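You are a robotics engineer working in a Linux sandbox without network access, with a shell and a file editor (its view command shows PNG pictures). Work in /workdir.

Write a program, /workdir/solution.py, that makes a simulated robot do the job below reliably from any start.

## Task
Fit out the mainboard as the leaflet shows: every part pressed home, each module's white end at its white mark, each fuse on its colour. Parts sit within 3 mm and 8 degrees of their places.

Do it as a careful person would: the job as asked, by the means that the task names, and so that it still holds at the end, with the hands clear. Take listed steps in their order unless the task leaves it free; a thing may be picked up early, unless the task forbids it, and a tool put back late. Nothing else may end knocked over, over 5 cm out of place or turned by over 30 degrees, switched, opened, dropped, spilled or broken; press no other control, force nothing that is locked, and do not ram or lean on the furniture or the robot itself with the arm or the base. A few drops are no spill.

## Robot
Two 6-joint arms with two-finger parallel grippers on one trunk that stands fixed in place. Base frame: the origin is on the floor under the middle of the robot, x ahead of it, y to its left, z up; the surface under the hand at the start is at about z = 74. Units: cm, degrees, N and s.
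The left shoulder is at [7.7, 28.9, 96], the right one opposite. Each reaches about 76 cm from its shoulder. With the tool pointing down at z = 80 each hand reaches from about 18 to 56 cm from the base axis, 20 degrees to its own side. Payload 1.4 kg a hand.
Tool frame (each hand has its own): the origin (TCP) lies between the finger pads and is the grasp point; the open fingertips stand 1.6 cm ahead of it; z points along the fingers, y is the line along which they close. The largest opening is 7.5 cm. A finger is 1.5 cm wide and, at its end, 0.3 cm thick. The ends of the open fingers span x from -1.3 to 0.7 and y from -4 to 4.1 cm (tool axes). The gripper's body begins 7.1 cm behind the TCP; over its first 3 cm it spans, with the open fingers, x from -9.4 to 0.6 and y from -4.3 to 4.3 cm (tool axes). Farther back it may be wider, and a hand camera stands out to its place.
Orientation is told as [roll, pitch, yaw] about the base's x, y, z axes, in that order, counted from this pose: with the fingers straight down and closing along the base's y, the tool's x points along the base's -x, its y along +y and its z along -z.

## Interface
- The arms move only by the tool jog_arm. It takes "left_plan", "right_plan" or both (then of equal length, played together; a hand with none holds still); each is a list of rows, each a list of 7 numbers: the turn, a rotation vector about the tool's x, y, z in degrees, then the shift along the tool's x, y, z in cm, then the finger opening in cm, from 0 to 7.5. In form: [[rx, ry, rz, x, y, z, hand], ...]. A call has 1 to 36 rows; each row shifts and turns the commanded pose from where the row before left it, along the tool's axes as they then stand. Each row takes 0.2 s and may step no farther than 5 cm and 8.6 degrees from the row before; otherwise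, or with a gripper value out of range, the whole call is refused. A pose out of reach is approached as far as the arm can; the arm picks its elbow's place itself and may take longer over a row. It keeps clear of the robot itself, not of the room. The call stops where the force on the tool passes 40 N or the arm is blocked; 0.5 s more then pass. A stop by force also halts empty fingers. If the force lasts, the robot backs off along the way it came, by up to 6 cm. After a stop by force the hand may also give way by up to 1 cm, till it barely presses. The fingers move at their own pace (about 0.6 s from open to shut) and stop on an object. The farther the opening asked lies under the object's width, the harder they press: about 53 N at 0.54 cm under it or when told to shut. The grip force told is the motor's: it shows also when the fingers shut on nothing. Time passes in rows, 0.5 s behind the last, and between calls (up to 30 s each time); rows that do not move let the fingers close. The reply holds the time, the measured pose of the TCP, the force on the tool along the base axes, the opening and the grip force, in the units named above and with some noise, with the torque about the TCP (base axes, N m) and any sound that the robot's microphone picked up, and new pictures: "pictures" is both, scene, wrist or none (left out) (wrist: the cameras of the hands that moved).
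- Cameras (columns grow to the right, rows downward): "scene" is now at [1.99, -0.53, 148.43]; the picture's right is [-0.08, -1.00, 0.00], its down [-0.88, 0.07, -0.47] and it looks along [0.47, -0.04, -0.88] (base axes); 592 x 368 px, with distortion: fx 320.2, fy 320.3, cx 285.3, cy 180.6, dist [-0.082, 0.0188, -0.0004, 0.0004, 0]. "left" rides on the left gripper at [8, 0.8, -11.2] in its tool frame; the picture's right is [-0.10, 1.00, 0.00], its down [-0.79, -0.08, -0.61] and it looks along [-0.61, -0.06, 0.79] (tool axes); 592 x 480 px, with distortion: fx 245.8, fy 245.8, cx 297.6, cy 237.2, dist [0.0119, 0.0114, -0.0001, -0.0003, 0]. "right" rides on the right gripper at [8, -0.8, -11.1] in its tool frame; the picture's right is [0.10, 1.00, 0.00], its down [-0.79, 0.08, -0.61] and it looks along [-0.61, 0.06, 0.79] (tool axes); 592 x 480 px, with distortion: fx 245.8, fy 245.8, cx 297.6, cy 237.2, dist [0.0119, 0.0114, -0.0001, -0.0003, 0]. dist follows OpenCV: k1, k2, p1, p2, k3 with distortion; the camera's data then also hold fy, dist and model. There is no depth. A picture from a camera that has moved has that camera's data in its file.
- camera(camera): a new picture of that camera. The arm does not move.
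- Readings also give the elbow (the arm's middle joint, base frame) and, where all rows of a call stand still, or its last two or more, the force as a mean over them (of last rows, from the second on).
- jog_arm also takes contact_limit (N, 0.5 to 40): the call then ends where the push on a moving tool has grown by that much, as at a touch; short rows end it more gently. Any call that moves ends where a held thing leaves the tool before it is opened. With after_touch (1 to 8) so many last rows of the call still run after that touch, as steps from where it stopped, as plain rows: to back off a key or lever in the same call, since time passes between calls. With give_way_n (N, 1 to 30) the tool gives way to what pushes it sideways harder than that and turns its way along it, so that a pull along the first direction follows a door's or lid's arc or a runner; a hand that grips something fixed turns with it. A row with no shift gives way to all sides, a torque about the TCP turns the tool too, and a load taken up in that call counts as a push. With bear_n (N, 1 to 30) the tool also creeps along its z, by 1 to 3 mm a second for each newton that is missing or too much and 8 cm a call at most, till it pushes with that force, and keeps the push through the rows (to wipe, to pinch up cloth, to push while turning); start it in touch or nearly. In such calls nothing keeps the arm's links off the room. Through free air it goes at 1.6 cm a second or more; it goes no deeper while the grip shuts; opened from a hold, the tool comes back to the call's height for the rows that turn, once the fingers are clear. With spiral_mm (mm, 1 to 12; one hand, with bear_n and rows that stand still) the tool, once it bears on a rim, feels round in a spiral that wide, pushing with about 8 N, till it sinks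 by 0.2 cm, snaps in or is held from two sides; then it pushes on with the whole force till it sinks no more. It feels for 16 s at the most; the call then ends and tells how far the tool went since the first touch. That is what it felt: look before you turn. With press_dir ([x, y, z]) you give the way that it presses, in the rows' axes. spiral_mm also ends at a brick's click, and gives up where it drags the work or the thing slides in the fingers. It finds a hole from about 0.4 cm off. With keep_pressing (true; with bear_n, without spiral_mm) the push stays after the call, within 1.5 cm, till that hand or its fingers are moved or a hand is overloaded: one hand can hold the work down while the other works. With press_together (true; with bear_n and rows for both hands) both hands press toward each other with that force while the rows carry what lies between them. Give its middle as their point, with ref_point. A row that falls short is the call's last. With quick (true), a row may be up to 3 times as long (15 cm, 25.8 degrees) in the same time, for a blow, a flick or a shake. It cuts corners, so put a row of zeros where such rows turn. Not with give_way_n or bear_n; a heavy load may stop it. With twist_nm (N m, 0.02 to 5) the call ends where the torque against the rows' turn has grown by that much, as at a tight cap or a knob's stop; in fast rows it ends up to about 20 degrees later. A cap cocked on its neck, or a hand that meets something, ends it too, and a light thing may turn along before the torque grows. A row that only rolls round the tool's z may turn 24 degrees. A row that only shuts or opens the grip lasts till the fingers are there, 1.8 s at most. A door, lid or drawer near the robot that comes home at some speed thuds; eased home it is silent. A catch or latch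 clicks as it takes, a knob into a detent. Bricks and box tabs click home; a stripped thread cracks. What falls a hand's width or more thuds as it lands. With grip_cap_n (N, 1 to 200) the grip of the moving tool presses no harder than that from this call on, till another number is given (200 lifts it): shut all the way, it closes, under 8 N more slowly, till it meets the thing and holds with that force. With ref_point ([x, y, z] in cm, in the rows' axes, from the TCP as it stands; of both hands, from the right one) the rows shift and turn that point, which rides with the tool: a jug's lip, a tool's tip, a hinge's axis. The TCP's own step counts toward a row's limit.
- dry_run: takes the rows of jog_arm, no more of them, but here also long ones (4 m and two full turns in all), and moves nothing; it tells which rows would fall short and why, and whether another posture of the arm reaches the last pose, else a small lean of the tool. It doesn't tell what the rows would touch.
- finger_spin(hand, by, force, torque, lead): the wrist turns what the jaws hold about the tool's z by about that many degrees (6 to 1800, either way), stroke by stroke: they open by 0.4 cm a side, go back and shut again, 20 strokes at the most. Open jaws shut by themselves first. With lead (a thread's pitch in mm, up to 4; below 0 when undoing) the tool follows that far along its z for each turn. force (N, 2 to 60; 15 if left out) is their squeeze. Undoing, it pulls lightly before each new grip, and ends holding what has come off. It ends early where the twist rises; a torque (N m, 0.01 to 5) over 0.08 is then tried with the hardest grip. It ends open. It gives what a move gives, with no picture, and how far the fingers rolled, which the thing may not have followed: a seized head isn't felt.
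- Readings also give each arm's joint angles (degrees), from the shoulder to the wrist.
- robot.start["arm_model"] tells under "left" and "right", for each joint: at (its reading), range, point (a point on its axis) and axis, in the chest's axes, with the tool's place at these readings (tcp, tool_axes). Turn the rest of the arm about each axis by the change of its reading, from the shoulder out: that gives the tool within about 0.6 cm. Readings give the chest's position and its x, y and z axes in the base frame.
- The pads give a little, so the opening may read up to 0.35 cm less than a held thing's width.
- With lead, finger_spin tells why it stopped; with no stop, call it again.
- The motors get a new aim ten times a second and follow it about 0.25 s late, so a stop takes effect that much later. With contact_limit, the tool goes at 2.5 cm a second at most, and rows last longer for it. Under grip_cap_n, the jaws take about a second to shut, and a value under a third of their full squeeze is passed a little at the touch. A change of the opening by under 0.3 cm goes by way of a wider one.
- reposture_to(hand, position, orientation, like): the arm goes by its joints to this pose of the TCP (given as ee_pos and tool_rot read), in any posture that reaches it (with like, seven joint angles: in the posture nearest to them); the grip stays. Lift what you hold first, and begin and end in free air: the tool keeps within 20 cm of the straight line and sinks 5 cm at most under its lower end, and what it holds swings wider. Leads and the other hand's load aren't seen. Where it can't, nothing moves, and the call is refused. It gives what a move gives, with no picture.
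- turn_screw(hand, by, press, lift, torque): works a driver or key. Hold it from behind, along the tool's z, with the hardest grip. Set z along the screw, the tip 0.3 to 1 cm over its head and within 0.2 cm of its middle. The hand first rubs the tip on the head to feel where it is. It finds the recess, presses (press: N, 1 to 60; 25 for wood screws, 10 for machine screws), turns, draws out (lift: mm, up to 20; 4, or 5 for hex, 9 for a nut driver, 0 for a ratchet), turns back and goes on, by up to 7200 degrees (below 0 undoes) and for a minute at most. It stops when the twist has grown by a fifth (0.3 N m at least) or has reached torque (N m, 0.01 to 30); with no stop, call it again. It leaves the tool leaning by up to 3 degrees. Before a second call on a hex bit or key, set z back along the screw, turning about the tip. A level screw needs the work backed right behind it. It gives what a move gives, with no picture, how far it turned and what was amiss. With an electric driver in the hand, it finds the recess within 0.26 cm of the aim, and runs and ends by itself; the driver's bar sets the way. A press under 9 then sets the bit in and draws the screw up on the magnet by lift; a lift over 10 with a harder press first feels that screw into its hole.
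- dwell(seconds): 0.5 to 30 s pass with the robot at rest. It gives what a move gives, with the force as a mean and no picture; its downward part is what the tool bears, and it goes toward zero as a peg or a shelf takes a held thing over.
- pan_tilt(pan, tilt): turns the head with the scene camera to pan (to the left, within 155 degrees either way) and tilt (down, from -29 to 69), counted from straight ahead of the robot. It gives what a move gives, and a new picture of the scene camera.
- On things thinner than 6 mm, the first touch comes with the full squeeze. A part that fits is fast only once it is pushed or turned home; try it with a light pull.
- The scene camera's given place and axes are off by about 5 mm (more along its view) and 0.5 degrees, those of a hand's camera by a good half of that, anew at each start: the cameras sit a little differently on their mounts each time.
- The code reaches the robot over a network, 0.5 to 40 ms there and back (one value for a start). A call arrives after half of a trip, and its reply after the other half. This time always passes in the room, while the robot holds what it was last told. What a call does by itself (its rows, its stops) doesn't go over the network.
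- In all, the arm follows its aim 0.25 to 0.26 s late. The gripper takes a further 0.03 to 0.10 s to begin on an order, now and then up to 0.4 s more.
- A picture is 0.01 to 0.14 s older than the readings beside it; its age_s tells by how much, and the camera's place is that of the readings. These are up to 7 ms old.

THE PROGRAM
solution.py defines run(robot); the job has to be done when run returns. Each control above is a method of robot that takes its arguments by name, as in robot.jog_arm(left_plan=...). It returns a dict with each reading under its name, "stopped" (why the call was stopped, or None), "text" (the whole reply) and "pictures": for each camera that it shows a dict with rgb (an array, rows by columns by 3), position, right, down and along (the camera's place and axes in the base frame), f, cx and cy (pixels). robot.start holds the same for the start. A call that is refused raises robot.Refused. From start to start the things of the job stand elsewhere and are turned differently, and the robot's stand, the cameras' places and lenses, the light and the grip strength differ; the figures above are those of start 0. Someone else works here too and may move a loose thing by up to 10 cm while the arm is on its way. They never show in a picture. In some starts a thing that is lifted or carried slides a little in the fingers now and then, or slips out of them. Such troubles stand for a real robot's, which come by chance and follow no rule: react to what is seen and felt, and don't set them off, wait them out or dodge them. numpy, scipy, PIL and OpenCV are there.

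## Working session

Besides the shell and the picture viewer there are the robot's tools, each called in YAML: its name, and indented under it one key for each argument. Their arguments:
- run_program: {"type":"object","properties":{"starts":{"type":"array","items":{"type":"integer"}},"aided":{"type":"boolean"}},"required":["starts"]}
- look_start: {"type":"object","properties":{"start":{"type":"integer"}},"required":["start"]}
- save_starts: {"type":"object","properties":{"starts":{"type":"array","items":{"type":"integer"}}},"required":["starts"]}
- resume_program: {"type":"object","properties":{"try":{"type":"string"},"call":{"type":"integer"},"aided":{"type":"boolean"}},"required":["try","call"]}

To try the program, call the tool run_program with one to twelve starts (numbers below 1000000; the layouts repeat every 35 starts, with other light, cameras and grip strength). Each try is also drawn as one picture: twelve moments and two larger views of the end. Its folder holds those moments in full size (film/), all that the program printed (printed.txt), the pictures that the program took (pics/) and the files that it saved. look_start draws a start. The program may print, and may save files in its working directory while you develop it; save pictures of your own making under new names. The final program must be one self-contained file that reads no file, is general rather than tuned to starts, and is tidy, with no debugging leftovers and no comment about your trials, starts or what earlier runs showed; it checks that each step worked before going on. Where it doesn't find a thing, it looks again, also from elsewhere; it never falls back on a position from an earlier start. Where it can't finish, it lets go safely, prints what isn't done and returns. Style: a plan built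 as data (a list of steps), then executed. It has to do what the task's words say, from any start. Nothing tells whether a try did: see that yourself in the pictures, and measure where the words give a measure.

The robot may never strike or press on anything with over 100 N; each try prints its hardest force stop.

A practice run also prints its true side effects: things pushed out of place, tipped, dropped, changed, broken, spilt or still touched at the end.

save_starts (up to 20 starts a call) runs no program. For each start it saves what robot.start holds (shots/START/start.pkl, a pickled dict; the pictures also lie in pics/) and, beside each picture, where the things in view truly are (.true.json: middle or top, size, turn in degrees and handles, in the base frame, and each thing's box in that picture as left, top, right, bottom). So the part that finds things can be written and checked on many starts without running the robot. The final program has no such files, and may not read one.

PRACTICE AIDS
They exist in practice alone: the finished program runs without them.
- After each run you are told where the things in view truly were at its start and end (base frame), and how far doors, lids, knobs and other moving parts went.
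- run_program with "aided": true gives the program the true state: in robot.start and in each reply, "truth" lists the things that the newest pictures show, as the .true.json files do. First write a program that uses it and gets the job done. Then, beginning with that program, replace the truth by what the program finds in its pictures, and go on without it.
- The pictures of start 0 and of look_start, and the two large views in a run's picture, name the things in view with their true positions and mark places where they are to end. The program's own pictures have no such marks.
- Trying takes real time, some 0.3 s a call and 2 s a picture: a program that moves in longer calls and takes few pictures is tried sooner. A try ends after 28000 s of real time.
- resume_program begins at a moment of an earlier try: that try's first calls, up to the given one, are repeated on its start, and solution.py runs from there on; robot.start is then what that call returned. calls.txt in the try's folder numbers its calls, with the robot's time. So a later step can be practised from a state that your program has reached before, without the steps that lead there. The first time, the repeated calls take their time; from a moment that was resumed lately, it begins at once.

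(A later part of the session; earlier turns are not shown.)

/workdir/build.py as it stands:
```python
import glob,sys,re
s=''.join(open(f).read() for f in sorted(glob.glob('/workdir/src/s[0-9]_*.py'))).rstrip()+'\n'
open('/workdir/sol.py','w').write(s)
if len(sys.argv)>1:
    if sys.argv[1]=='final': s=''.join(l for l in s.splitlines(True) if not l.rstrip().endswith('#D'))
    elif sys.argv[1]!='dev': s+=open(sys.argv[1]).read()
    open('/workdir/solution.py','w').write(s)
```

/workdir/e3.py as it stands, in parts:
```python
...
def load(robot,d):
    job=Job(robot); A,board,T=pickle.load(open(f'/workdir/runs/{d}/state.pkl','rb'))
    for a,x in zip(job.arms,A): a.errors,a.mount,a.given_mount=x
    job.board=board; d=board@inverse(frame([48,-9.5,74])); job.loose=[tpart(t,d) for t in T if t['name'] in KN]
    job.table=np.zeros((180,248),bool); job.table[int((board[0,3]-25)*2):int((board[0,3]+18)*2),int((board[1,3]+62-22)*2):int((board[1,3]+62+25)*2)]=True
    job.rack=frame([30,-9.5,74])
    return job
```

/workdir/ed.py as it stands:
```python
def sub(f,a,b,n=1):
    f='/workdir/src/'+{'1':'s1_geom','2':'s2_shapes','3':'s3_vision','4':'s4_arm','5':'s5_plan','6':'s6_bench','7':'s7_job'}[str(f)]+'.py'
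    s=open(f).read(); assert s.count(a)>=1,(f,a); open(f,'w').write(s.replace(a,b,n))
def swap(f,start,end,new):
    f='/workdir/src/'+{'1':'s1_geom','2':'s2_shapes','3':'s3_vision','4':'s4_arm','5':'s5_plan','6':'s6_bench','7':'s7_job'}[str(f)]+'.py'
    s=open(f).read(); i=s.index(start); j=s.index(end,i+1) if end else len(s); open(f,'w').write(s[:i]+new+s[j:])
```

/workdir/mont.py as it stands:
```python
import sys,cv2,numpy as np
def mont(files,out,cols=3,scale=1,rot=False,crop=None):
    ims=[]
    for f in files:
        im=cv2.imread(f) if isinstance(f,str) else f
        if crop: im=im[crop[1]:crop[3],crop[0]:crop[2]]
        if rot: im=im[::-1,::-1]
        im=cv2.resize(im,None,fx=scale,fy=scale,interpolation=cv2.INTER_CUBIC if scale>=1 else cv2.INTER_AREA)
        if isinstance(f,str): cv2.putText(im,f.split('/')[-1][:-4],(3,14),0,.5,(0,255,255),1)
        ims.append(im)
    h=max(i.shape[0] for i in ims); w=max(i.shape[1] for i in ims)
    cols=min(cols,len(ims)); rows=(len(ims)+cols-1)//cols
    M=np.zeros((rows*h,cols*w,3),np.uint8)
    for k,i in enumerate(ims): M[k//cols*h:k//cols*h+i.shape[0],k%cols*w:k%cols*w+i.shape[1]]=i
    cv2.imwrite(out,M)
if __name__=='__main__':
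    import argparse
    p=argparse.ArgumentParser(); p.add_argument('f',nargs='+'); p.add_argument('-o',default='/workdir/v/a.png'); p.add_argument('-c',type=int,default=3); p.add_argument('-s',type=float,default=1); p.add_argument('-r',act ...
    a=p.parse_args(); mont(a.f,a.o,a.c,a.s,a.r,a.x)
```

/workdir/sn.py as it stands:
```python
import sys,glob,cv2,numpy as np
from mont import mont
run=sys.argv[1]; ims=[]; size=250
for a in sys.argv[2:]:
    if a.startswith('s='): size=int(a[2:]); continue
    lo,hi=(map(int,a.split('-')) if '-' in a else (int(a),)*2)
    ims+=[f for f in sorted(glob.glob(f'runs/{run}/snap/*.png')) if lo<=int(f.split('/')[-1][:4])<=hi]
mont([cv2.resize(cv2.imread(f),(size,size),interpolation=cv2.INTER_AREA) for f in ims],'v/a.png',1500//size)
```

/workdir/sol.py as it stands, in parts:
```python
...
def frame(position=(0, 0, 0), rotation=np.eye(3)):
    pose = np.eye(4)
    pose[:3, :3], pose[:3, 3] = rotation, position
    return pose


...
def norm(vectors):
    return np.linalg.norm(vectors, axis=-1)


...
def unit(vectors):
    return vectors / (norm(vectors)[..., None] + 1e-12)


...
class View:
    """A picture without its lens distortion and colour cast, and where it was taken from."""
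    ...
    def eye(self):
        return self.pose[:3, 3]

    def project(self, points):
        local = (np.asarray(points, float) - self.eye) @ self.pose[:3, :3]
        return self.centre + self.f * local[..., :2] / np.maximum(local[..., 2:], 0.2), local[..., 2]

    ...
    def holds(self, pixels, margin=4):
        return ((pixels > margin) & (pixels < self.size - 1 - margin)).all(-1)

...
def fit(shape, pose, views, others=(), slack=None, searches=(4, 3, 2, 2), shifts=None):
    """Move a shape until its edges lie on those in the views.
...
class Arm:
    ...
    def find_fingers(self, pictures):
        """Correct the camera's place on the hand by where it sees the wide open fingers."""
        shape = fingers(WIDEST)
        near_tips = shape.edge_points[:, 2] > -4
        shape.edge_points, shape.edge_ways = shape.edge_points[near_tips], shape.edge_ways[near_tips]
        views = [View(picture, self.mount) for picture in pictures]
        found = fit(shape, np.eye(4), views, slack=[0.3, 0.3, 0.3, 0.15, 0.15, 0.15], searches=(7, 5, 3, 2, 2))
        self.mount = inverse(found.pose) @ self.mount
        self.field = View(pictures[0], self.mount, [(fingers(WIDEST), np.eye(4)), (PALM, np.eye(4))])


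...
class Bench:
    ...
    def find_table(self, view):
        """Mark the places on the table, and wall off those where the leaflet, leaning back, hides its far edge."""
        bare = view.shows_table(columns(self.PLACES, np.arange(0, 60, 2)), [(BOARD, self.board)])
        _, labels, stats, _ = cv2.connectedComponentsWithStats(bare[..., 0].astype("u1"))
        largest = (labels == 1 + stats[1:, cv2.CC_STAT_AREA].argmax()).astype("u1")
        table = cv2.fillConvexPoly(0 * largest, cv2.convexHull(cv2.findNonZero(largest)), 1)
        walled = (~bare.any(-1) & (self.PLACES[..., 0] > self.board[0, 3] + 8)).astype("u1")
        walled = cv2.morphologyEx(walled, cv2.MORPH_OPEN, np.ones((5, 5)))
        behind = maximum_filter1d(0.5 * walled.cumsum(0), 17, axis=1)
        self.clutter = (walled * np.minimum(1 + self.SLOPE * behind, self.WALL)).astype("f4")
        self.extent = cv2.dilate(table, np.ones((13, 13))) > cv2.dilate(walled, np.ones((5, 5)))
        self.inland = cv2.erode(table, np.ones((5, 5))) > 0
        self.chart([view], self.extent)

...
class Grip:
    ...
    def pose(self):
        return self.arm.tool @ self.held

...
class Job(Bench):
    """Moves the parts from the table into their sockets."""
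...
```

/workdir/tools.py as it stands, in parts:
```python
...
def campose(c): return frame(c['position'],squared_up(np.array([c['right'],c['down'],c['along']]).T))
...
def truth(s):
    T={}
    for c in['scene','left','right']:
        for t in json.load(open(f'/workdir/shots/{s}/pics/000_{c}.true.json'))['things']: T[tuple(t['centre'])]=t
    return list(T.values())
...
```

View /workdir/v/a.png

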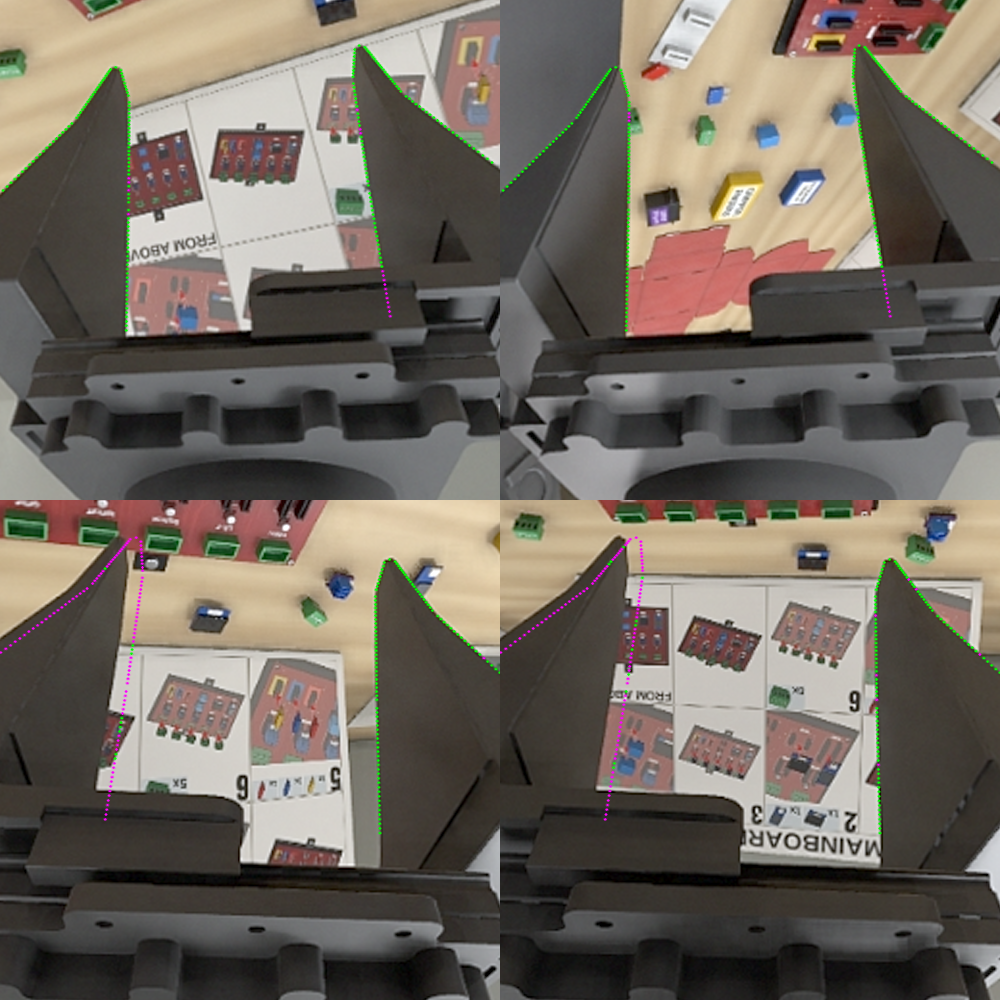

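```bash
cd /workdir && python3 - <<'E'
from ed import *
sub(4,'''        found = fit(shape, np.eye(4), views, slack=[0.3, 0.3, 0.3, 0.15, 0.15, 0.15], searches=(7, 5, 3, 2, 2))
''','''        starts = [frame(depth * unit(self.mount[:3, 3]) + side * Y) for depth in (-0.7, 0, 0.7) for side in (-0.25, 0, 0.25)]
        fits = [fit(shape, start, views, slack=[0.4, 0.4, 0.4, 0.15, 0.15, 0.15], searches=(7, 5, 3, 2, 2)) for start in starts]
        found = max(fits, key=lambda option: option.share)
        P('fingers', self.side, found.share, found.pose[:3, 3]); LAST['fingers'] = found.share  #D
''')
sub(6,'''cv2.MORPH_OPEN, np.ones((5, 5)))
        behind''','''cv2.MORPH_OPEN, np.ones((5, 15)))
        behind''')
E
python3 build.py; cat > a5.py <<'E'
from tools import *
import glob
for s in range(35):
    class R: start=pickle.load(open(f'/workdir/shots/{s}/start.pkl','rb'))
    job=Job(R); o=str(s); t=time.time()
    for a in job.arms:
        a.find_fingers([R.start['pictures'][a.side]]); o+=f' {LAST["fingers"]:.2f} {(a.mount-a.given_mount)[:3,3]}'
    print(o,round(time.time()-t,1))
E
python3 a5.py
```

```text
0 0.86 [0.29 0.13 0.  ] 0.92 [-0.3   0.23  0.22] 0.4
1 0.90 [-0.13  0.1   0.47] 0.86 [-0.56 -0.08  0.03] 0.3
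2 0.89 [0.05 0.23 0.16] 0.82 [-0.07  0.01 -0.3 ] 0.3
3 0.77 [-0.44  0.14  0.16] 0.89 [-0.37  0.22  0.09] 0.3
4 0.80 [-0.31  0.13  0.27] 0.80 [ 0.03  0.11 -0.07] 0.3
5 0.92 [0.18 0.12 0.09] 0.89 [ 0.11  0.07 -0.13] 0.3
6 0.92 [0.3  0.05 0.01] 0.87 [-0.15  0.15  0.01] 0.3
7 0.88 [ 0.03  0.09 -0.31] 0.90 [-0.41  0.1   0.1 ] 0.3
8 0.90 [ 0.17 -0.02 -0.04] 0.93 [-0.03  0.02 -0.47] 0.3
9 0.84 [ 0.36  0.3  -0.37] 0.89 [-0.35 -0.1   0.05] 0.3
10 0.86 [ 0.01 -0.18  0.01] 0.92 [ 0.14  0.23 -0.25] 0.3
11 0.89 [-0.23  0.18  0.11] 0.87 [-0.15 -0.2   0.17] 0.3
12 0.85 [-0.    0.   -0.06] 0.86 [-0.04 -0.07  0.19] 0.3
13 0.83 [-0.12  0.21 -0.39] 0.91 [-0.16  0.1   0.06] 0.3
14 0.81 [ 0.32 -0.36  0.13] 0.91 [-0.29  0.06  0.26] 0.5
15 0.81 [ 0.02 -0.1  -0.22] 0.88 [-0.13 -0.03 -0.4 ] 0.4
16 0.89 [0.14 0.18 0.36] 0.89 [-0.    0.07 -0.17] 0.4
17 0.85 [-0.18  0.04  0.04] 0.89 [ 0.12 -0.28 -0.17] 0.3
18 0.87 [0.04 0.13 0.28] 0.87 [-0.11  0.06  0.46] 0.3
19 0.89 [-0.2   0.1   0.08] 0.87 [-0.18  0.21 -0.03] 0.3
20 0.85 [ 0.46  0.27 -0.52] 0.94 [-0.01  0.    0.11] 0.4
21 0.93 [ 0.25  0.06 -0.26] 0.87 [-0.38  0.12  0.64] 0.3
22 0.90 [ 0.27 -0.12 -0.27] 0.87 [-0.7   0.2   0.67] 0.3
23 0.82 [ 0.09 -0.04 -0.01] 0.95 [ 0.16 -0.11 -0.17] 0.3
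24 0.87 [-0.37 -0.17  0.56] 0.92 [ 0.24 -0.28 -0.28] 0.4
25 0.92 [-0.1  -0.06  0.11] 0.88 [ 0.62 -0.28 -0.59] 0.5
26 0.85 [-0.43  0.21  0.12] 0.94 [ 0.3   0.15 -0.29] 0.5
27 0.89 [-0.   -0.28 -0.22] 0.89 [0.1  0.29 0.27] 0.5
28 0.86 [-0.31  0.22  0.18] 0.84 [-0.06 -0.18 -0.11] 0.5
29 0.87 [-0.12 -0.06  0.05] 0.89 [-0.12  0.13  0.13] 0.5
30 0.84 [ 0.17 -0.12  0.16] 0.90 [ 0.34  0.14 -0.02] 0.5
31 0.83 [ 0.03 -0.05  0.37] 0.88 [-0.38 -0.13  0.05] 0.5
32 0.92 [-0.07  0.68 -0.15] 0.85 [ 0.01 -0.25  0.05] 0.5
33 0.82 [-0.03  0.1  -0.04] 0.94 [-0.65 -0.21  0.26] 0.4
34 0.89 [ 0.24 -0.03 -0.21] 0.93 [-0.11  0.1  -0.29] 0.4
```

```bash
cd /workdir && awk -F'[][]' '$2>=515 && $2<=550' runs/031_start11/out.txt | grep -v '  board' | grep -v 'seed.*\(\[\]\|None\|0\.[0-5][0-9]*))\)$' | sed 's/np.float64//;s/array//' | cut -c1-200; echo;  awk -F'[][]' '$2>=1060' runs/031_start11/out.txt | grep -v '  board' | grep -v 'seed.*\(\[\]\|None\|0\.[0-5][0-9]*))\)$' | sed 's/np.float64//;s/array//' | cut -c1-200 | head -60; python3 sn.py 031_start11 520-547 690-712 1060-1144 s=214
```

```text
[518]   held [0.44 0.53] 0.53 1 [-0.09 -0.02  0.11  0.1   1.37 -0.15] gap 1.80
[520]   held [0.53 0.47] 0.53 0 [ 0.   -0.    0.    0.    0.   -0.01] gap 1.80
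[521] set down 4.40 [-0.06 -0.06 -0.5  -0.11  0.47  0.01]
[524] ===== red fuse right axis 0 tilt -43.19 [ 46.69 -21.31  74.24] 1.00 (0.8, 0) cost 2.93 stop None
[526] hover 0.67 [-0.33  0.16 -0.28  0.21  1.03  1.68] [(0.67, [61.0, -71.0, -78.0]), (0.67, [61.0, -71.0, -79.0]), (0.66, [60.0, -72.0, -79.0])]
[528] look [0.7  0.71] [ 0.08 -0.02 -0.08 -0.34  0.44 -0.17] tips over foot 1.70 F 0.80 off [-0.08 -0.06  1.63  0.49 -1.44 -0.35]
[530] look [0.2  0.19] [-0.04  0.   -0.13  0.06  0.01 -0.02] tips over foot 0.15 F 10.50 off [-0.32  0.01  0.11 -0.49  0.61  0.44]
[530] !!!!! red fuse the red fuse is not between the fingers
[531] scan 5 cover [0.91 1.   1.   1.  ]
[541] racks [0.05] []
[541] seed [ 39.54 -20.43] 72 3 ('terminal plug', ([ 39.3 , -20.41,  75.06]), (0.81))
[541] seed [ 45.91 -21.39] 60 3 ('red fuse', ([ 46.42, -21.29,  74.03]), (0.93))
[541] ===== red fuse right axis 0 tilt -43.86 [ 46.42 -21.29  74.03] 0.93 (0.8, 0) cost 3.99 stop None
[543] hover 0.64 [ 0.08  0.11 -0.17 -0.06  1.07 -0.56] [(0.64, [61.0, -72.0, -79.0]), (0.62, [60.0, -72.0, -79.0]), (0.62, [61.0, -71.0, -78.0])]
[545] look [0.68 0.68] [-0.02  0.09 -0.   -0.11  0.02  0.29] tips over foot 1.59 F 1.70 off [ 0.05 -0.04  1.54  0.38 -0.56 -0.29]
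[547] look [0. 0.] [0. 0. 0. 0. 0. 0.] tips over foot 0.02 F 11.10 off [-0.15 -0.14 -0.02 -0.17  0.29 -0.29]
[547] !!!!! red fuse the red fuse is not between the fingers
[548] scan 5 cover [0.68 0.91 1.   1.  ]

[1067] racks [0.89 0.89 0.81 0.88] [[47.9, 10.7], [47.9, 11.0], [48.0, 11.0]]
[1067] seed [46.01  9.54] 504 3 ('yellow fuse', ([46.09,  8.82, 74.35]), (0.9))
[1067] scan 3 cover [0.81 1.   1.   1.  ]
[1073] racks [0.88 0.89 0.9 ] [[47.9, 11.0], [48.0, 11.0], [48.0, 10.9]]
[1073] seed [46.04  9.3 ] 504 2 ('yellow fuse', ([46.13,  8.91, 74.59]), (0.82))
[1073] ===== yellow fuse left axis 0 tilt -9.24 [46.13  8.91 74.59] 0.82 (0.8, 0) cost 8.66 stop [33.36 17.98]
[1075] hover 0.83 [-0.64  0.02  0.68 -3.06  6.54 -2.79] [(0.83, [45.0, -76.0, -92.0]), (0.82, [41.0, -82.0, -89.0]), (0.81, [40.0, -82.0, -89.0]), (0.81, [-146.0, -83.0, 31.0])]
[1077] look [0.79 0.8 ] [ 0.    0.25 -0.09 -0.83  0.51 -0.81] tips over foot 1.96 F 0.10 off [ 0.11 -0.38  1.67  0.88 -1.5   0.74]
[1080] look [0.69 0.69] [ 0.04 -0.01 -0.24  0.14  0.19 -0.39] tips over foot 0.39 F 0.70 off [-0.07  0.02  0.08 -0.11 -0.07  0.53]
[1082] !!!!! yellow fuse the yellow fuse is not in the hand
[1083] scan 5 cover [0.63 0.95 1.   1.  ]
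[1093] racks [0.9  0.92 0.87 0.89 0.85] [[47.9, 10.7], [47.9, 10.9], [47.9, 10.9]]
[1093] seed [45.67  8.79] 504 3 ('yellow fuse', ([46.17,  8.81, 74.33]), (0.81))
[1093] scan 4 cover [0.99 1.   1.   1.  ]
[1101] racks [0.94 0.86 0.93 0.94] [[47.8, 10.7], [47.8, 10.9], [47.9, 11.0]]
[1101] seed [45.63  9.33] 504 3 ('yellow fuse', ([46.08,  8.71, 74.35]), (0.84))
[1101] scan 4 cover [1. 1. 1. 1.]
[1110] racks [0.93 0.96 0.69 0.9 ] [[47.8, 10.9], [47.8, 11.0], [47.7, 10.9]]
[1110] seed [45.45  9.29] 504 3 ('yellow fuse', ([46.24,  8.74, 74.1 ]), (0.76))
[1110] scan 4 cover [0.89 1.   1.   1.  ]
[1118] racks [0.89 0.89 0.82 0.84] [[48.4, 10.8], [48.1, 10.8], [48.1, 10.5]]
[1118] seed [45.71  8.51] 504 3 ('yellow fuse', ([46.31,  8.43, 74.71]), (0.82))
[1118] ===== yellow fuse right axis 0 tilt 15.24 [46.31  8.43 74.71] 0.82 (0.28, 0) cost 12.20 stop [28.43 -9.36]
[1120] hover 0.84 [  0.2    0.03   0.92  -3.52 -34.2   -6.8 ] [(0.84, [80.0, -106.0, -79.0]), (0.82, [61.0, -100.0, -59.0]), (0.82, [80.0, -106.0, -81.0]), (0.8, [49.0, -64.0, -91.0])]
[1120] ===== yellow fuse right axis 0 tilt 6.36 [46.62  8.55 75.1 ] 0.82 (0.5, 0) cost 9.93 stop [ 34.07 -25.64]
[1122] hover 0.88 [ 0.09 -0.11 -0.72 -0.2  59.46  5.06] [(0.88, [29.0, -61.0, -91.0]), (0.83, [80.0, -103.0, -88.0]), (0.81, [62.0, -96.0, -68.0]), (0.81, [62.0, -97.0, -67.0])]
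[1122] ===== yellow fuse left axis 0 tilt -11.43 [46.73  8.37 75.23] 0.82 (0.5, 25) cost 12.93 stop [38.07 15.22]
[1125] hover 0.83 [ -1.03   0.33  -0.03  -3.49 -17.46  -3.46] [(0.83, [40.0, -79.0, -90.0]), (0.82, [45.0, -72.0, -93.0]), (0.81, [62.0, -70.0, -92.0]), (0.75, [-110.0, 138.0, 30.0])]
[1125] ===== yellow fuse left axis 0 tilt -29.20 [45.62  8.77 74.93] 0.82 (0.28, 0) cost 13.82 stop [38.07 15.22]
[1127] hover 0.70 [-0.44  0.51  0.18 11.58 -7.76 -0.19] [(0.7, [54.0, -76.0, -97.0]), (0.67, [58.0, -56.0, -93.0]), (0.66, [32.0, -93.0, -71.0]), (0.65, [31.0, -91.0, 71.0])]
[1127] ===== yellow fuse right axis 0 tilt 7.25 [45.16  9.24 75.08] 0.82 (0.28, 0) cost 10.41 stop [28.43 -9.36]
[1130] hover 0.91 [  1.52  -0.77   0.85 -14.76  19.91   6.11] [(0.91, [31.0, -69.0, -85.0]), (0.89, [78.0, -87.0, -99.0]), (0.87, [63.0, -59.0, -110.0]), (0.84, [49.0, -94.0, -66.0])]
[1130] ===== yellow fuse left axis 0 tilt -18.26 [46.73  8.45 76.12] 0.82 (0.8, 0) cost 9.41 stop [38.07 15.22]
[1133] hover 0.86 [ -1.56   0.94  -0.15   8.23 -11.53  -4.59] [(0.86, [43.0, -74.0, -93.0]), (0.85, [40.0, -77.0, -92.0]), (0.85, [40.0, -76.0, -91.0]), (0.84, [44.0, -75.0, -94.0])]
[1133] ===== yellow fuse left axis 0 tilt -26.16 [45.13  9.41 75.87] 0.82 (0.8, 0) cost 8.25 stop [38.07 15.22]
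[1135] hover 0.88 [-0.38  0.08  0.01 -1.37 -2.03 -0.34] [(0.88, [44.0, -76.0, -92.0]), (0.7, [144.0, 92.0, -1.0])]
[1137] look [0.45 0.71] [-0.86  0.45  0.02  0.53  0.1  -0.47] tips over foot 1.92 F 1.00 off [ 1.1  -0.46  1.67 -0.66 -1.06  0.38]
[1139] look [0.79 0.89] [-0.01 -0.03 -0.37  1.89  3.29 -0.42] tips over foot 1.33 F -0.80 off [-0.21  0.11  0.99 -1.8  -2.89  0.49]
[1142] look [0.91 0.91] [ 0.12 -0.07 -0.1   0.77  0.88  0.22] tips over foot 0.33 F -0.10 off [-0.09  0.08 -0.03 -0.63 -0.7  -0.29]
[1144] !!!!! yellow fuse the yellow fuse is not in the hand
```

View /workdir/v/a.png

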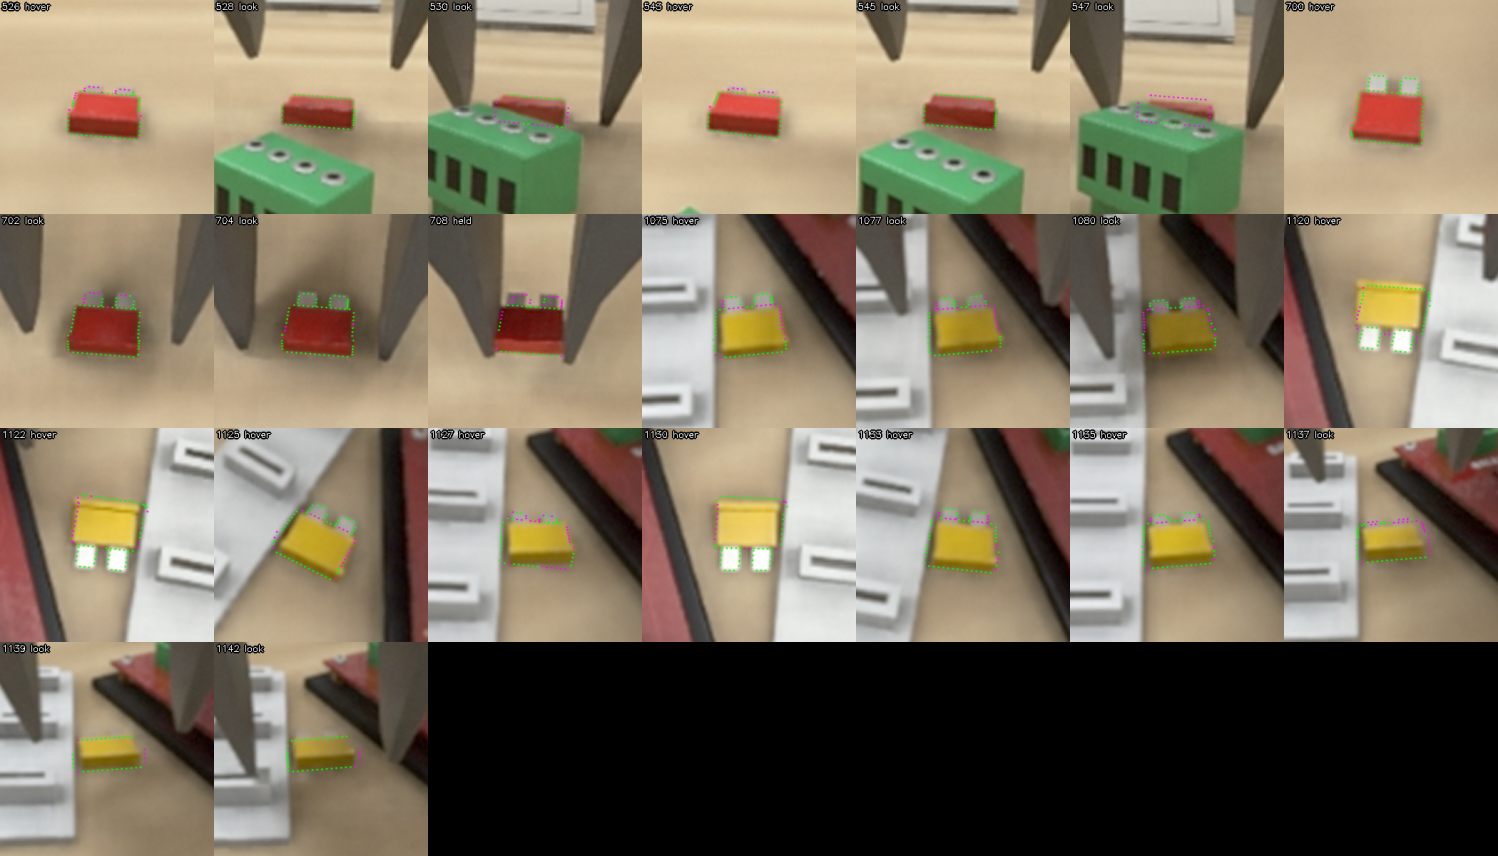

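```bash
cd /workdir && f(){ awk -F'[][]' -v a=$2 -v b=$3 '$2>=a && $2<=b' runs/031_start$1/out.txt | grep -v '  board\|scan\|racks' | grep -v 'seed.*\(\[\]\|None\|0\.[0-5][0-9]*))\)$' | sed 's/np.float64//;s/array//;s/\[(0\.[0-9]*, \[.*//' | cut -c1-170; echo; }; f 11 1003 1060 | head -30; f 2 800 893 | grep -v 'gauge\|held\|PUSHED' | head -50; f 22 560 640 | head -40; python3 sn.py 031_start2 850-893 s=214; cp v/a.png v/b.png;  python3 sn.py 031_start22 560-634 s=214; python3 - <<'E'
import cv2,numpy as np
a,b=cv2.imread('/workdir/v/b.png'),cv2.imread('/workdir/v/a.png'); w=max(a.shape[1],b.shape[1])
cv2.imwrite('/workdir/v/a.png',np.vstack([np.pad(x,((0,0),(0,w-x.shape[1]),(0,0))) for x in (a,b)]))
E
```

```text
[1003]   held [0.69 0.62] 0.69 0 [ 0.   -0.    0.   -0.01  0.    0.  ] gap 0.77
[1003] gauge off [0.23 0.05 0.56 0.12 0.07 0.03] F 7.70 ('yellow fuse', [38.9, -13.5, 77.7], -90.0, 0)
[1005]   held [0.68 0.62] 0.68 0 [ 0. -0.  0. -0.  0.  0.] gap 0.77
[1005] gauge off [0.23 0.05 0.55 0.13 0.01 0.03] F 25.40 ('yellow fuse', [38.9, -13.5, 77.7], -90.0, 0)
[1005] PUSHED yellow fuse try 11 sink 0.01 z 0.55 near 0.33
[1005] !!!!! yellow fuse the yellow fuse does not enter its socket
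[1008] set down 15.10 [ 0.57  0.83  3.03  4.61 -1.76 -0.84]
[1011]   halt [-0.53 -0.97 -3.97 -4.59  1.91  1.31]
[1021] seed [45.35  8.86] 504 3 ('yellow fuse', ([46.18,  8.73, 73.84]), (0.85))
[1027] seed [45.27  8.48] 504 2 ('yellow fuse', ([46.07,  8.79, 74.48]), (0.88))
[1033] seed [44.91  8.98] 504 2 ('yellow fuse', ([46.42,  8.27, 73.16]), (0.77))
[1039] seed [45.93  9.49] 504 2 ('yellow fuse', ([46.42,  8.54, 73.36]), (0.86))
[1045] seed [45.51  9.53] 504 2 ('yellow fuse', ([46.2 ,  8.79, 73.29]), (0.78))
[1053] seed [45.29  9.47] 504 3 ('yellow fuse', ([46.07,  8.84, 74.25]), (0.78))
[1059] seed [45.39  8.71] 504 2 ('yellow fuse', ([46.27,  8.61, 73.76]), (0.82))

[803] seed [30.22 19.11] 504 3 ('yellow fuse', ([30.  , 18.19, 74.6 ]), (0.74))
[811] seed [30.37 19.07] 504 3 ('yellow fuse', ([30.46, 19.35, 74.03]), (0.9))
[819] seed [30.02 18.71] 504 3 ('yellow fuse', ([30.39, 19.03, 74.26]), (0.83))
[825] seed [30.16 18.43] 504 2 ('yellow fuse', ([30.27, 18.46, 74.28]), (0.89))
[833] seed [30.07 19.06] 504 3 ('yellow fuse', ([30.51, 18.45, 73.79]), (0.73))
[841] seed [30.   19.04] 504 3 ('yellow fuse', ([30.52, 19.25, 74.12]), (0.9))
[849] seed [30.5 19.3] 504 3 ('yellow fuse', ([30.44, 19.13, 74.64]), (0.86))
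[849] ===== yellow fuse left axis 0 tilt 3.04 [30.44 19.13 74.64] 0.86 (0.8, 0) cost 9.66 stop [29.57 -6.86]
[851]   still moving [ 0.12 -0.1  -0.   -0.09  0.02 -0.  ]
[852] hover 0.93 [ 0.13  0.17 -0.37 -0.34  1.34 -2.42] 
[854] look [0.85 0.86] [-0.03  0.03  0.07 -0.36  0.95  1.1 ] tips over foot 1.56 F 0.30 off [ 0.12 -0.27  1.34  0.6  -1.42 -1.07]
[856] look [0.82 0.82] [-0.    0.07  0.04 -0.61  0.45  0.06] tips over foot 0.24 F 10.00 off [ 0.11 -0.04  0.02  0.88 -0.14 -0.47]
[860]   still moving [ 0.12 -0.09  0.02 -0.09 -0.06 -0.03]
[863]   still moving [ 0.13 -0.1  -0.02 -0.07 -0.05 -0.02]
[865] set down 9.10 [ 0.1  -0.19  1.15 -0.31 -0.33  0.38]
[868] ===== yellow fuse right axis 0 tilt -43.19 [29.35 -7.94 74.24] 1.00 (0.8, 0) cost 3.95 stop None
[872] hover 0.70 [-0.15 -0.28  0.1   1.13 -0.84  3.82] 
[874] look [0.66 0.67] [ 0.15 -0.02  0.41  3.58 -0.59 -0.08] tips over foot 0.72 F -2.80 off [-0.39  0.12  0.74 -3.8   0.8   0.01]
[876] look [0.33 0.36] [-0.06  0.04  0.14 -0.4   0.   -0.02] tips over foot -0.57 F -0.50 off [-0.29 -0.43 -0.59 -0.41  0.59  0.09]
[879] look [0.32 0.19] [-0.06 -0.1   0.12  0.3  -0.47  0.07] tips over foot -0.95 F 1.10 off [-0.69 -0.68 -0.95 -2.34  2.43 -0.52]
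[879] !!!!! yellow fuse the yellow fuse is not between the fingers
[890] seed [28.77 -8.41] 504 3 ('yellow fuse', ([28.97, -8.21, 74.45]), (0.78))
[890] seed [ 35.   -10.73] 72 3 ('terminal plug', ([ 34.73, -10.82,  74.84]), (0.88))
[890] seed [32.23 -1.43] 72 3 ('terminal plug', ([32.09, -1.68, 74.87]), (0.83))
[890] ===== yellow fuse left axis 0 tilt -33.21 [28.97 -8.21 74.45] 0.78 (0.8, 0) cost 12.06 stop [34.25 17.7 ]
[893] hover None None []
[893] !!!!! yellow fuse the yellow fuse is no longer where it was

[560] seed [ 25.41 -13.68] 72 2 ('terminal plug', ([ 25.31, -13.91,  74.94]), (0.85))
[560] seed [ 25.6  -10.41] 132 3 ('blue fuse', ([ 26.17, -10.24,  74.08]), (0.98))
[560] seed [ 35.45 -11.95] 132 3 ('relay', ([ 35.41, -11.83,  74.86]), (0.99))
[560] seed [ 45.97 -13.83] 72 3 ('terminal plug', ([ 45.73, -13.8 ,  74.76]), (0.85))
[560] ===== relay 2 left axis 1 tilt -12.86 [ 35.41 -11.83  74.86] 0.99 (0.8, 0) cost 0.88 stop None
[563] hover 1.01 [-0.04 -0.4   0.12 -0.72  0.44  0.41] [(1.01, [-1.0, 1.0, 120.0]), (0.98, [155.0, -91.0, -0.0]), (0.95, [-47.0, -81.0, -47.0]), (0.93, [90.0, -52.0, 90.0
[565] look [0.99 0.99] [ 0.03  0.04  0.08 -0.79  0.21 -0.23] tips over foot 2.99 F 1.00 off [-0.22 -0.06  2.09  0.75 -0.46  0.03]
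[570] look [0.98 0.98] [ 0.06 -0.    0.11 -0.37  0.63  0.03] tips over foot 0.82 F -0.30 off [-0.2   0.07 -0.09  0.36 -0.49 -0.26]
[573]   held [0.85 0.83] 0.85 0 [ 0.   -0.    0.   -0.   -0.   -0.01] gap 1.81
[575]   held [0.7  0.65] 0.70 0 [ 0.   -0.   -0.    0.    0.   -0.01] gap 1.81
[575] gauge off [ 0.09 -0.34  3.28 -0.15 -0.52 -0.41] F 1.20 ('blue relay', [32.3, 4.7, 80.2], 90.0, 1)
[577]   held [0.86 0.79] 0.86 0 [ 0. -0. -0. -0.  0.  0.] gap 1.81
[577] gauge off [ 0.2   0.01  0.26 -0.12 -0.2   0.02] F 4.20 ('blue relay', [32.4, 5.0, 77.2], 90.0, 2)
[579]   held [0.86 0.77] 0.86 0 [-0. -0. -0. -0.  0. -0.] gap 1.81
[579] gauge off [ 0.22  0.01 -0.21  0.04 -0.42  0.33] F 20.30 ('blue relay', [32.4, 5.0, 76.7], 90.0, 2)
[579] PUSHED relay try 0 sink 0.46 z -0.21 near 0.03
[586] seated? relay [0.9  0.89 0.89] [ 0.01 -0.01 -0.02 -0.75  0.79 -0.24] ('blue relay', [32.4, 5.0, 76.7], 90.0, 1)
[586] ===== red fuse left axis 0 tilt -41.44 [20.7  -7.01 74.29] 0.87 (0.5, 55) cost 29.58 stop [34.93 22.28]
[588] hover 0.83 [-0.69  0.04  0.03  0.86  2.09  0.33] 
[590] look [0.77 0.78] [ 0.06 -0.03  0.16  0.31  0.04  0.25] tips over foot 1.44 F 0.70 off [-0.03  0.13  1.22 -0.54 -0.5  -0.5 ]
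[592]   still moving [-0.04  0.15  0.02 -0.04 -0.12 -0.02]
[593] look [0.63 0.63] [ 0.06 -0.02 -0.06 -0.09  0.19  0.11] tips over foot 0.68 F 7.40 off [-0.13  0.05  0.44  0.39  0.25 -0.08]
[596] !!!!! red fuse the red fuse is not in the hand
[598]   halt [-0.93 -1.28 -4.57 -3.92 -1.72 -0.6 ]
[598]   travel [(24.4), np.float64(36.6), np.float64(34.9), np.float64(42.2)] 61
[600]   halt [ 0.13 -0.19 -0.58 -0.11 -0.09 -0.16]
[601]   travel [(23.1), np.float64(35.5), np.float64(34.6), np.float64(41.1)] 64
[603]   halt [ 0.05 -0.03 -0.69  0.29  0.22 -0.05]
[604]   travel [(21.8), np.float64(33.8), np.float64(31.6), np.float64(39.4)] 58
[606]   halt [ 0.04 -0.03 -0.32  0.11  0.09  0.06]
[607]   travel [(21.2), np.float64(34.3), np.float64(31.5), np.float64(39.9)] 47
[609]   halt [ 0.03 -0.04 -0.21  0.    0.    0.  ]
[610]   travel [(21.0), np.float64(34.4), np.float64(32.3), np.float64(40.0)] 48
[612]   halt [ 0.16 -0.11 -0.91  0.17  0.38 -0.45]
[613]   still moving [-0.02  0.16 -0.01 -0.03 -0.14  0.01]
[614] seed [26.44 -9.89] 60 3 ('blue fuse', ([ 26.12, -10.41,  74.14]), (0.93))
[614] seed [ 23.87 -10.86] 60 0 ('red fuse', ([ 23.01, -11.41,  74.29]), 0.72)
[614] ===== red fuse left axis 0 tilt 24.97 [ 23.01 -11.41  74.29] 0.72 (0.5, -12) cost 18.00 stop [23.64 17.52]
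[614]   travel [(21.0), np.float64(30.9), np.float64(31.1), np.float64(36.5)] 67
[616]   halt [ 0.11 -0.11 -0.16 -0.17 -0.13 -0.09]
```

View /workdir/v/a.png

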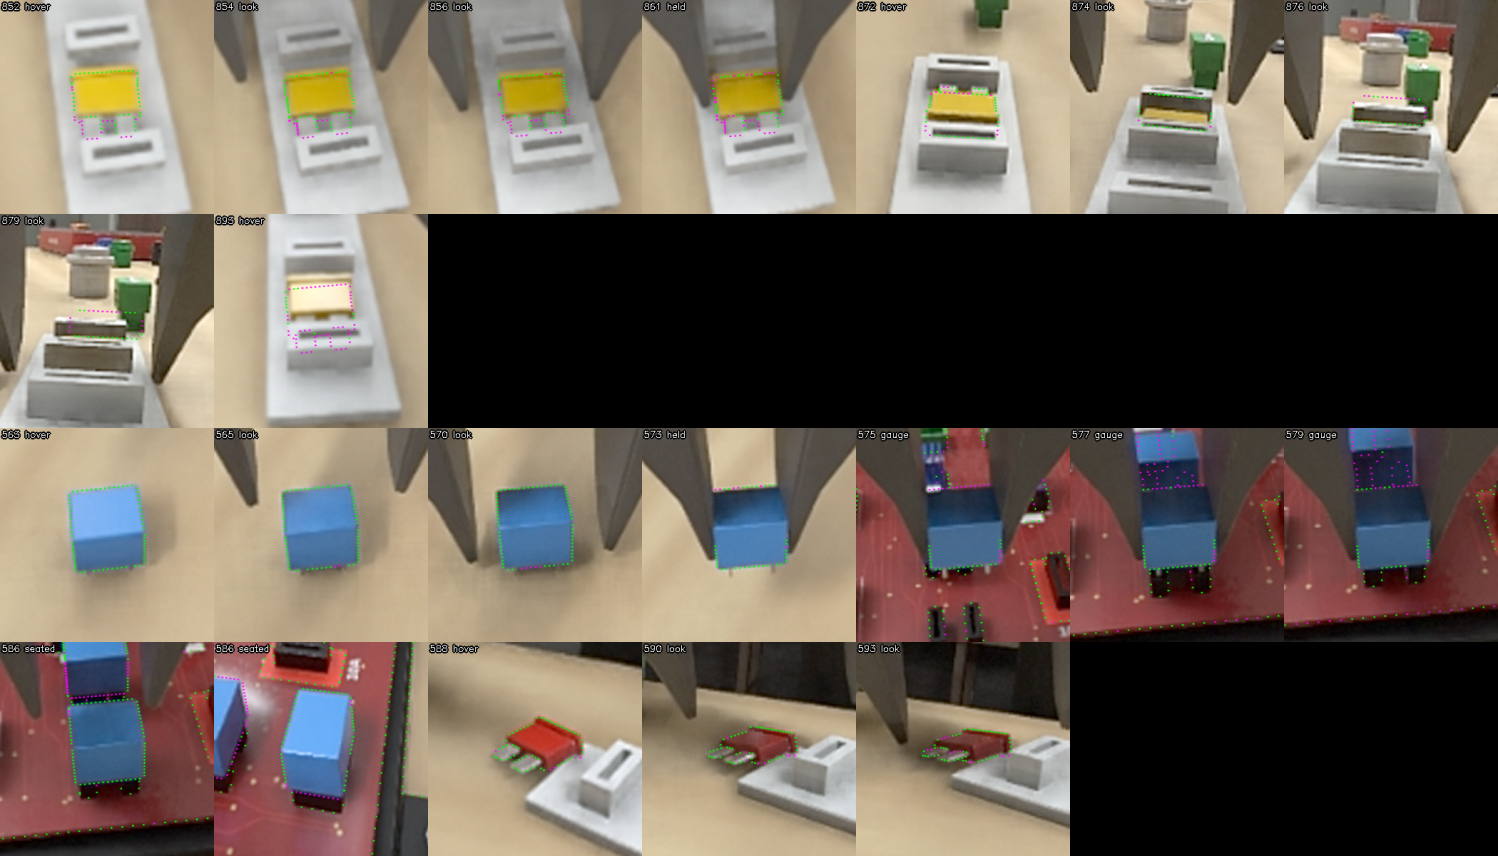

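```bash
cd /workdir && sed -n '587,602p' runs/031_start22/log.txt | cut -c1-330; cat t5.py; cat > a6.py <<'E'
from tools import *
ims=[]
for s in range(35):
    st=pickle.load(open(f'shots/{s}/start.pkl','rb'))
    for t in truth(s):
        if 'fuse' in t['name'] and (abs(t['tilt']-87)>1.5 or t['centre'][2]>74.35):
            p=np.array(t['centre']); vs=[View(c,campose(c)) for c in st['pictures'].values()]
            vs=[v for v in vs if v.holds(v.project(p)[0],10) and v.project(p)[1]>3]
            v=min(vs,key=lambda v:norm(v.eye-p)/v.f); u,z=v.project(p); h=int(5*v.f/z)
            im=cv2.getRectSubPix(np.clip(v.rgb,0,255).astype('u1')[:,:,::-1].copy(),(2*h,2*h),tuple(map(float,u))); im=cv2.resize(im,(250,250),interpolation=cv2.INTER_CUBIC)
            if v.size[1]>400: im=im[::-1,::-1].copy()
            cv2.putText(im,f"{s} {t['name'][0]} {t['centre']} t{t['tilt']}",(2,13),0,.42,(0,0,0),1); ims.append(im)
mont(ims,'v/a.png',6)
E
python3 a6.py
```

```text
587 l 18 [52.24  2.17 73.93 -8.08 -2.94  8.97] g6.26 {} -> [23.18, -6.09, 81.96] [-18.0, -41.6, -149.9] F [-1.0, 2.3, -0.7] g 6.29 0.0 None t 1220.8 2.6s []
588 camera {'camera': 'left'} t None 0.8s
589 l 7 [ 0.06 -2.61  0.06  1.31  0.05  5.14] g4.46 {} -> [20.35, -5.98, 77.58] [-18.2, -44.2, -149.5] F [0.2, 0.0, 0.7] g 4.48 0.0 None t 1223.5 1.3s []
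590 camera {'camera': 'left'} t None 1.1s
591 l 8 [ 0.32  1.05 -0.24  2.16  0.72  1.55] g4.46 {} -> [20.35, -6.11, 76.77] [-19.7, -44.5, -147.9] F [-1.2, 1.6, 7.4] g 4.45 0.1 None t 1225.8 1.1s []
592 camera {'camera': 'left'} t None 0.8s
593 camera {'camera': 'left'} t None 0.6s
594 l 2 [-0.14 -1.48 -0.54 -1.1  -0.21 -0.56] g4.46 {} -> [20.28, -6.09, 76.84] [-20.1, -44.6, -147.5] F [-2.2, 4.4, 4.0] g 4.49 0.0 None t 1227.0 0.6s []
595 l 1 [0. 0. 0. 0. 0. 0.] g0.00 {} -> [20.33, -6.24, 76.4] [-19.5, -44.9, -147.8] F [-1.1, 2.0, 2.5] g 0.0 45.1 None t 1228.4 0.9s []
596 l 1 [0. 0. 0. 0. 0. 0.] g4.46 {} -> [19.83, -4.61, 77.02] [-26.1, -43.4, -143.0] F [1.2, 1.6, 4.9] g 4.37 0.1 None t 1229.5 0.6s []
597 l 10 [ 3.14 -0.73 -3.86 -1.43 -1.93 -5.29] g4.46 {} -> [21.12, -4.97, 80.47] [-25.8, -43.9, -142.8] F [-1.1, 0.1, 0.7] g 4.4 0.1 None t 1231.7 1.0s []
598 reposture_to {'hand': 'left', 'position': [21.12, -4.97, 80.47], 'orientation': [-25.8, -43.9, -142.8], 'like': [55.2, 59.0, 0.0, 65.6, 87.6, 50.1, -110.1]} t 1232.4 0.5s
599 l 34 [ -17.44  -19.41 -167.83   -6.92   -4.77   -4.19] g7.50 {} -> [20.94, -4.84, 81.13] [-25.9, -43.9, -142.7] F [3.0, -2.7, -2.0] g 7.51 0.1 None t 1234.4 1.0s []
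600 reposture_to {'hand': 'left', 'position': [20.94, -4.84, 81.13], 'orientation': [-25.9, -43.9, -142.7], 'like': [55.3, 57.9, 0.0, 66.2, 88.0, 50.0, -109.9]} t 1235.1 0.4s
601 camera {'camera': 'left'} t None 0.8s
602 l 36 [ -25.41   -9.09 -175.02  -11.29   -8.67   -3.75] g7.50 {} -> [20.85, -4.69, 81.6] [-25.7, -43.8, -142.8] F [0.5, -1.0, -1.3] g 7.51 0.1 None t 1236.0 0.5s []
from tools import *
import sys,collections
from multiprocessing import Pool
def tpart(t):
    k=KN[t['name']]; R=turn(Z*(t['yaw']+90))
    if t['tilt']>45: return Part(k,frame([*t['centre'][:2],74],R)@max(RESTS[k],key=lambda r:r[2,1]))
    return Part(k,frame([*t['centre'][:2],74],R))
BP=pickle.load(open('BP.pkl','rb'))
def one(s):
    class R: start=pickle.load(open(f'shots/{s}/start.pkl','rb'))
    job=Job(R); job.board=board=frame([*BP[s],74])
    job.loose=[tpart(t) for t in truth(s) if t['name'] in KN]; o=f'{s} {board[:2,3].round()} '; t0=time.time()
    job.extent[int((board[0,3]-27)*2):int((board[0,3]+18)*2),int((board[1,3]+62-22)*2):int((board[1,3]+62+25)*2)]=True
    job.inland=job.extent&(job.PLACES[...,0]>20)
    for st in PLAN:
        k=st.kind; c=[p for p in job.loose if p.kind is k]
        if not c: continue
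        p=c[0]; g=job.ground(p); spots=job.free_spots(g); o+=k.name[0]+':'
        for i in range(5):
            m=plan_move(p,board@st.seat,job.arms,g,spots,np.zeros((2,240)))
            if not m: o+='FAIL'+str(p.middle[:2].round()); break
            o+=m.arm.side[0].upper()+'xy'[HOLDS[k].axes[m.hold]]+('' if m.style is STYLES[0] else f'({m.style.play},{m.style.skew})'); T=(m.seat if m.stop is None else m.stop)@HOLDS[k].tools[m.hold]
            if m.stop is None: o+='%d'%round(np.degrees(np.arctan2(T[2,0],-T[2,2])))+('' if m.arm.angles(T)[2]>42 else 'e%d'%m.arm.angles(T)[2]); break
            p.pose=m.stop
        o+=' '; job.loose.remove(p); job.seated.append((k.shape,st.seat))
    return o+'%.0fs'%(time.time()-t0)
for o in Pool(2).imap(one,[int(a) for a in sys.argv[1:]] or range(35)): print(o,flush=True)
```

View /workdir/v/a.png

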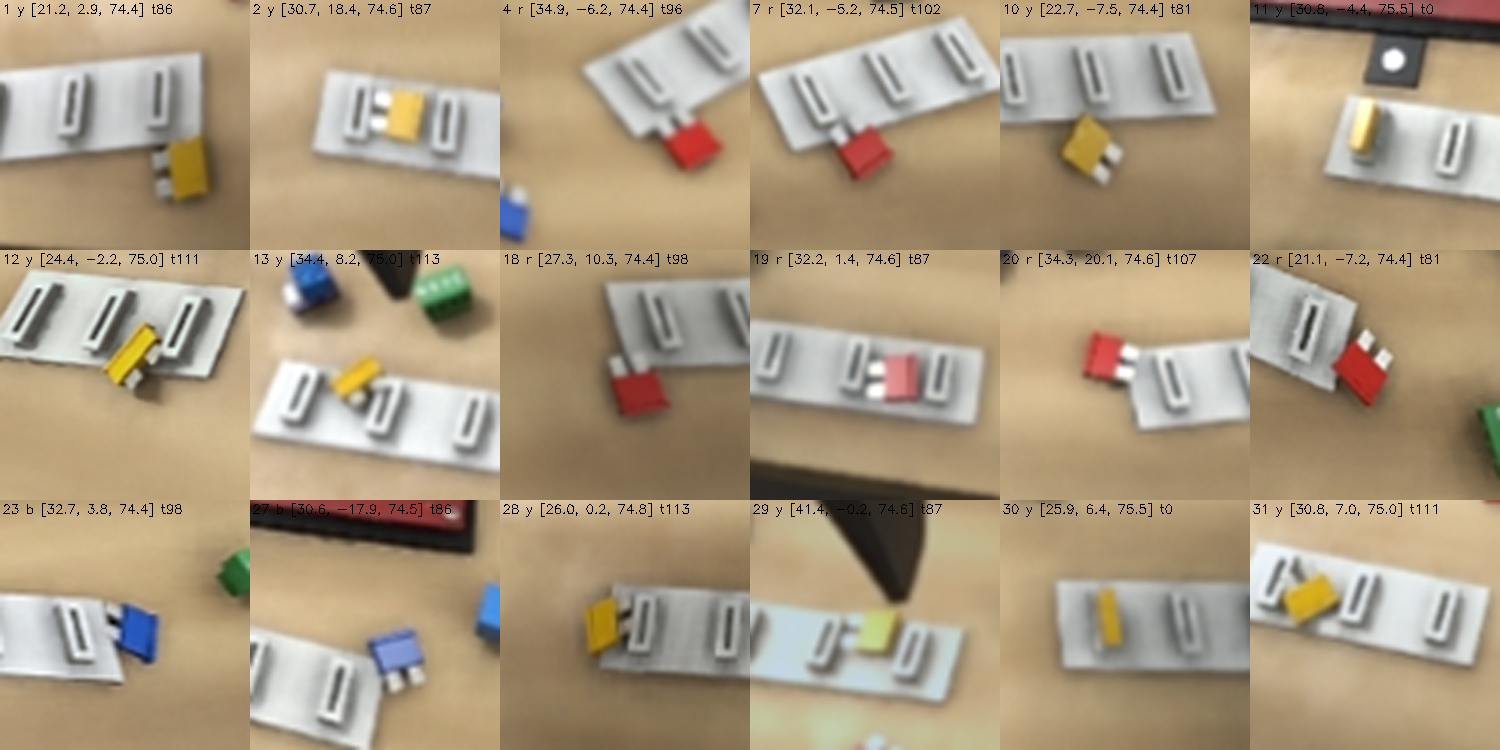

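```bash
cd /workdir && cat > solution.py <<'E'
import numpy as np
from scipy.spatial.transform import Rotation as Ro
def run(robot):
    st=robot.start
    R=Ro.from_euler('xyz',st['left_tool_rot'],degrees=True).as_matrix()@np.diag([-1.,1,-1])
    print(st['left_ee_pos'],st['left_tool_rot'],st['left_joint angles'])
    def rows(d,n,rot=(0,0,0)): return [[*map(float,np.array(rot)@R),*map(float,np.array(d)@R),4.5]]*n
    for name,d in (('up',(0,0,1)),('upx',(1,0,1)),('x',(1,0,0)),('y',(0,1,0.5))):
        r=robot.dry_run(left_plan=rows(d,8)); print(name,r['text'][:420].replace('\n',' | '))
    r=robot.jog_arm(left_plan=rows((0,0,1),8),pictures='none')
    print([l for l in r['text'].split('\n') if 'right_' not in l and 'chest' not in l])
    r=robot.camera(camera='scene')
E

```

```text
(no output)
```

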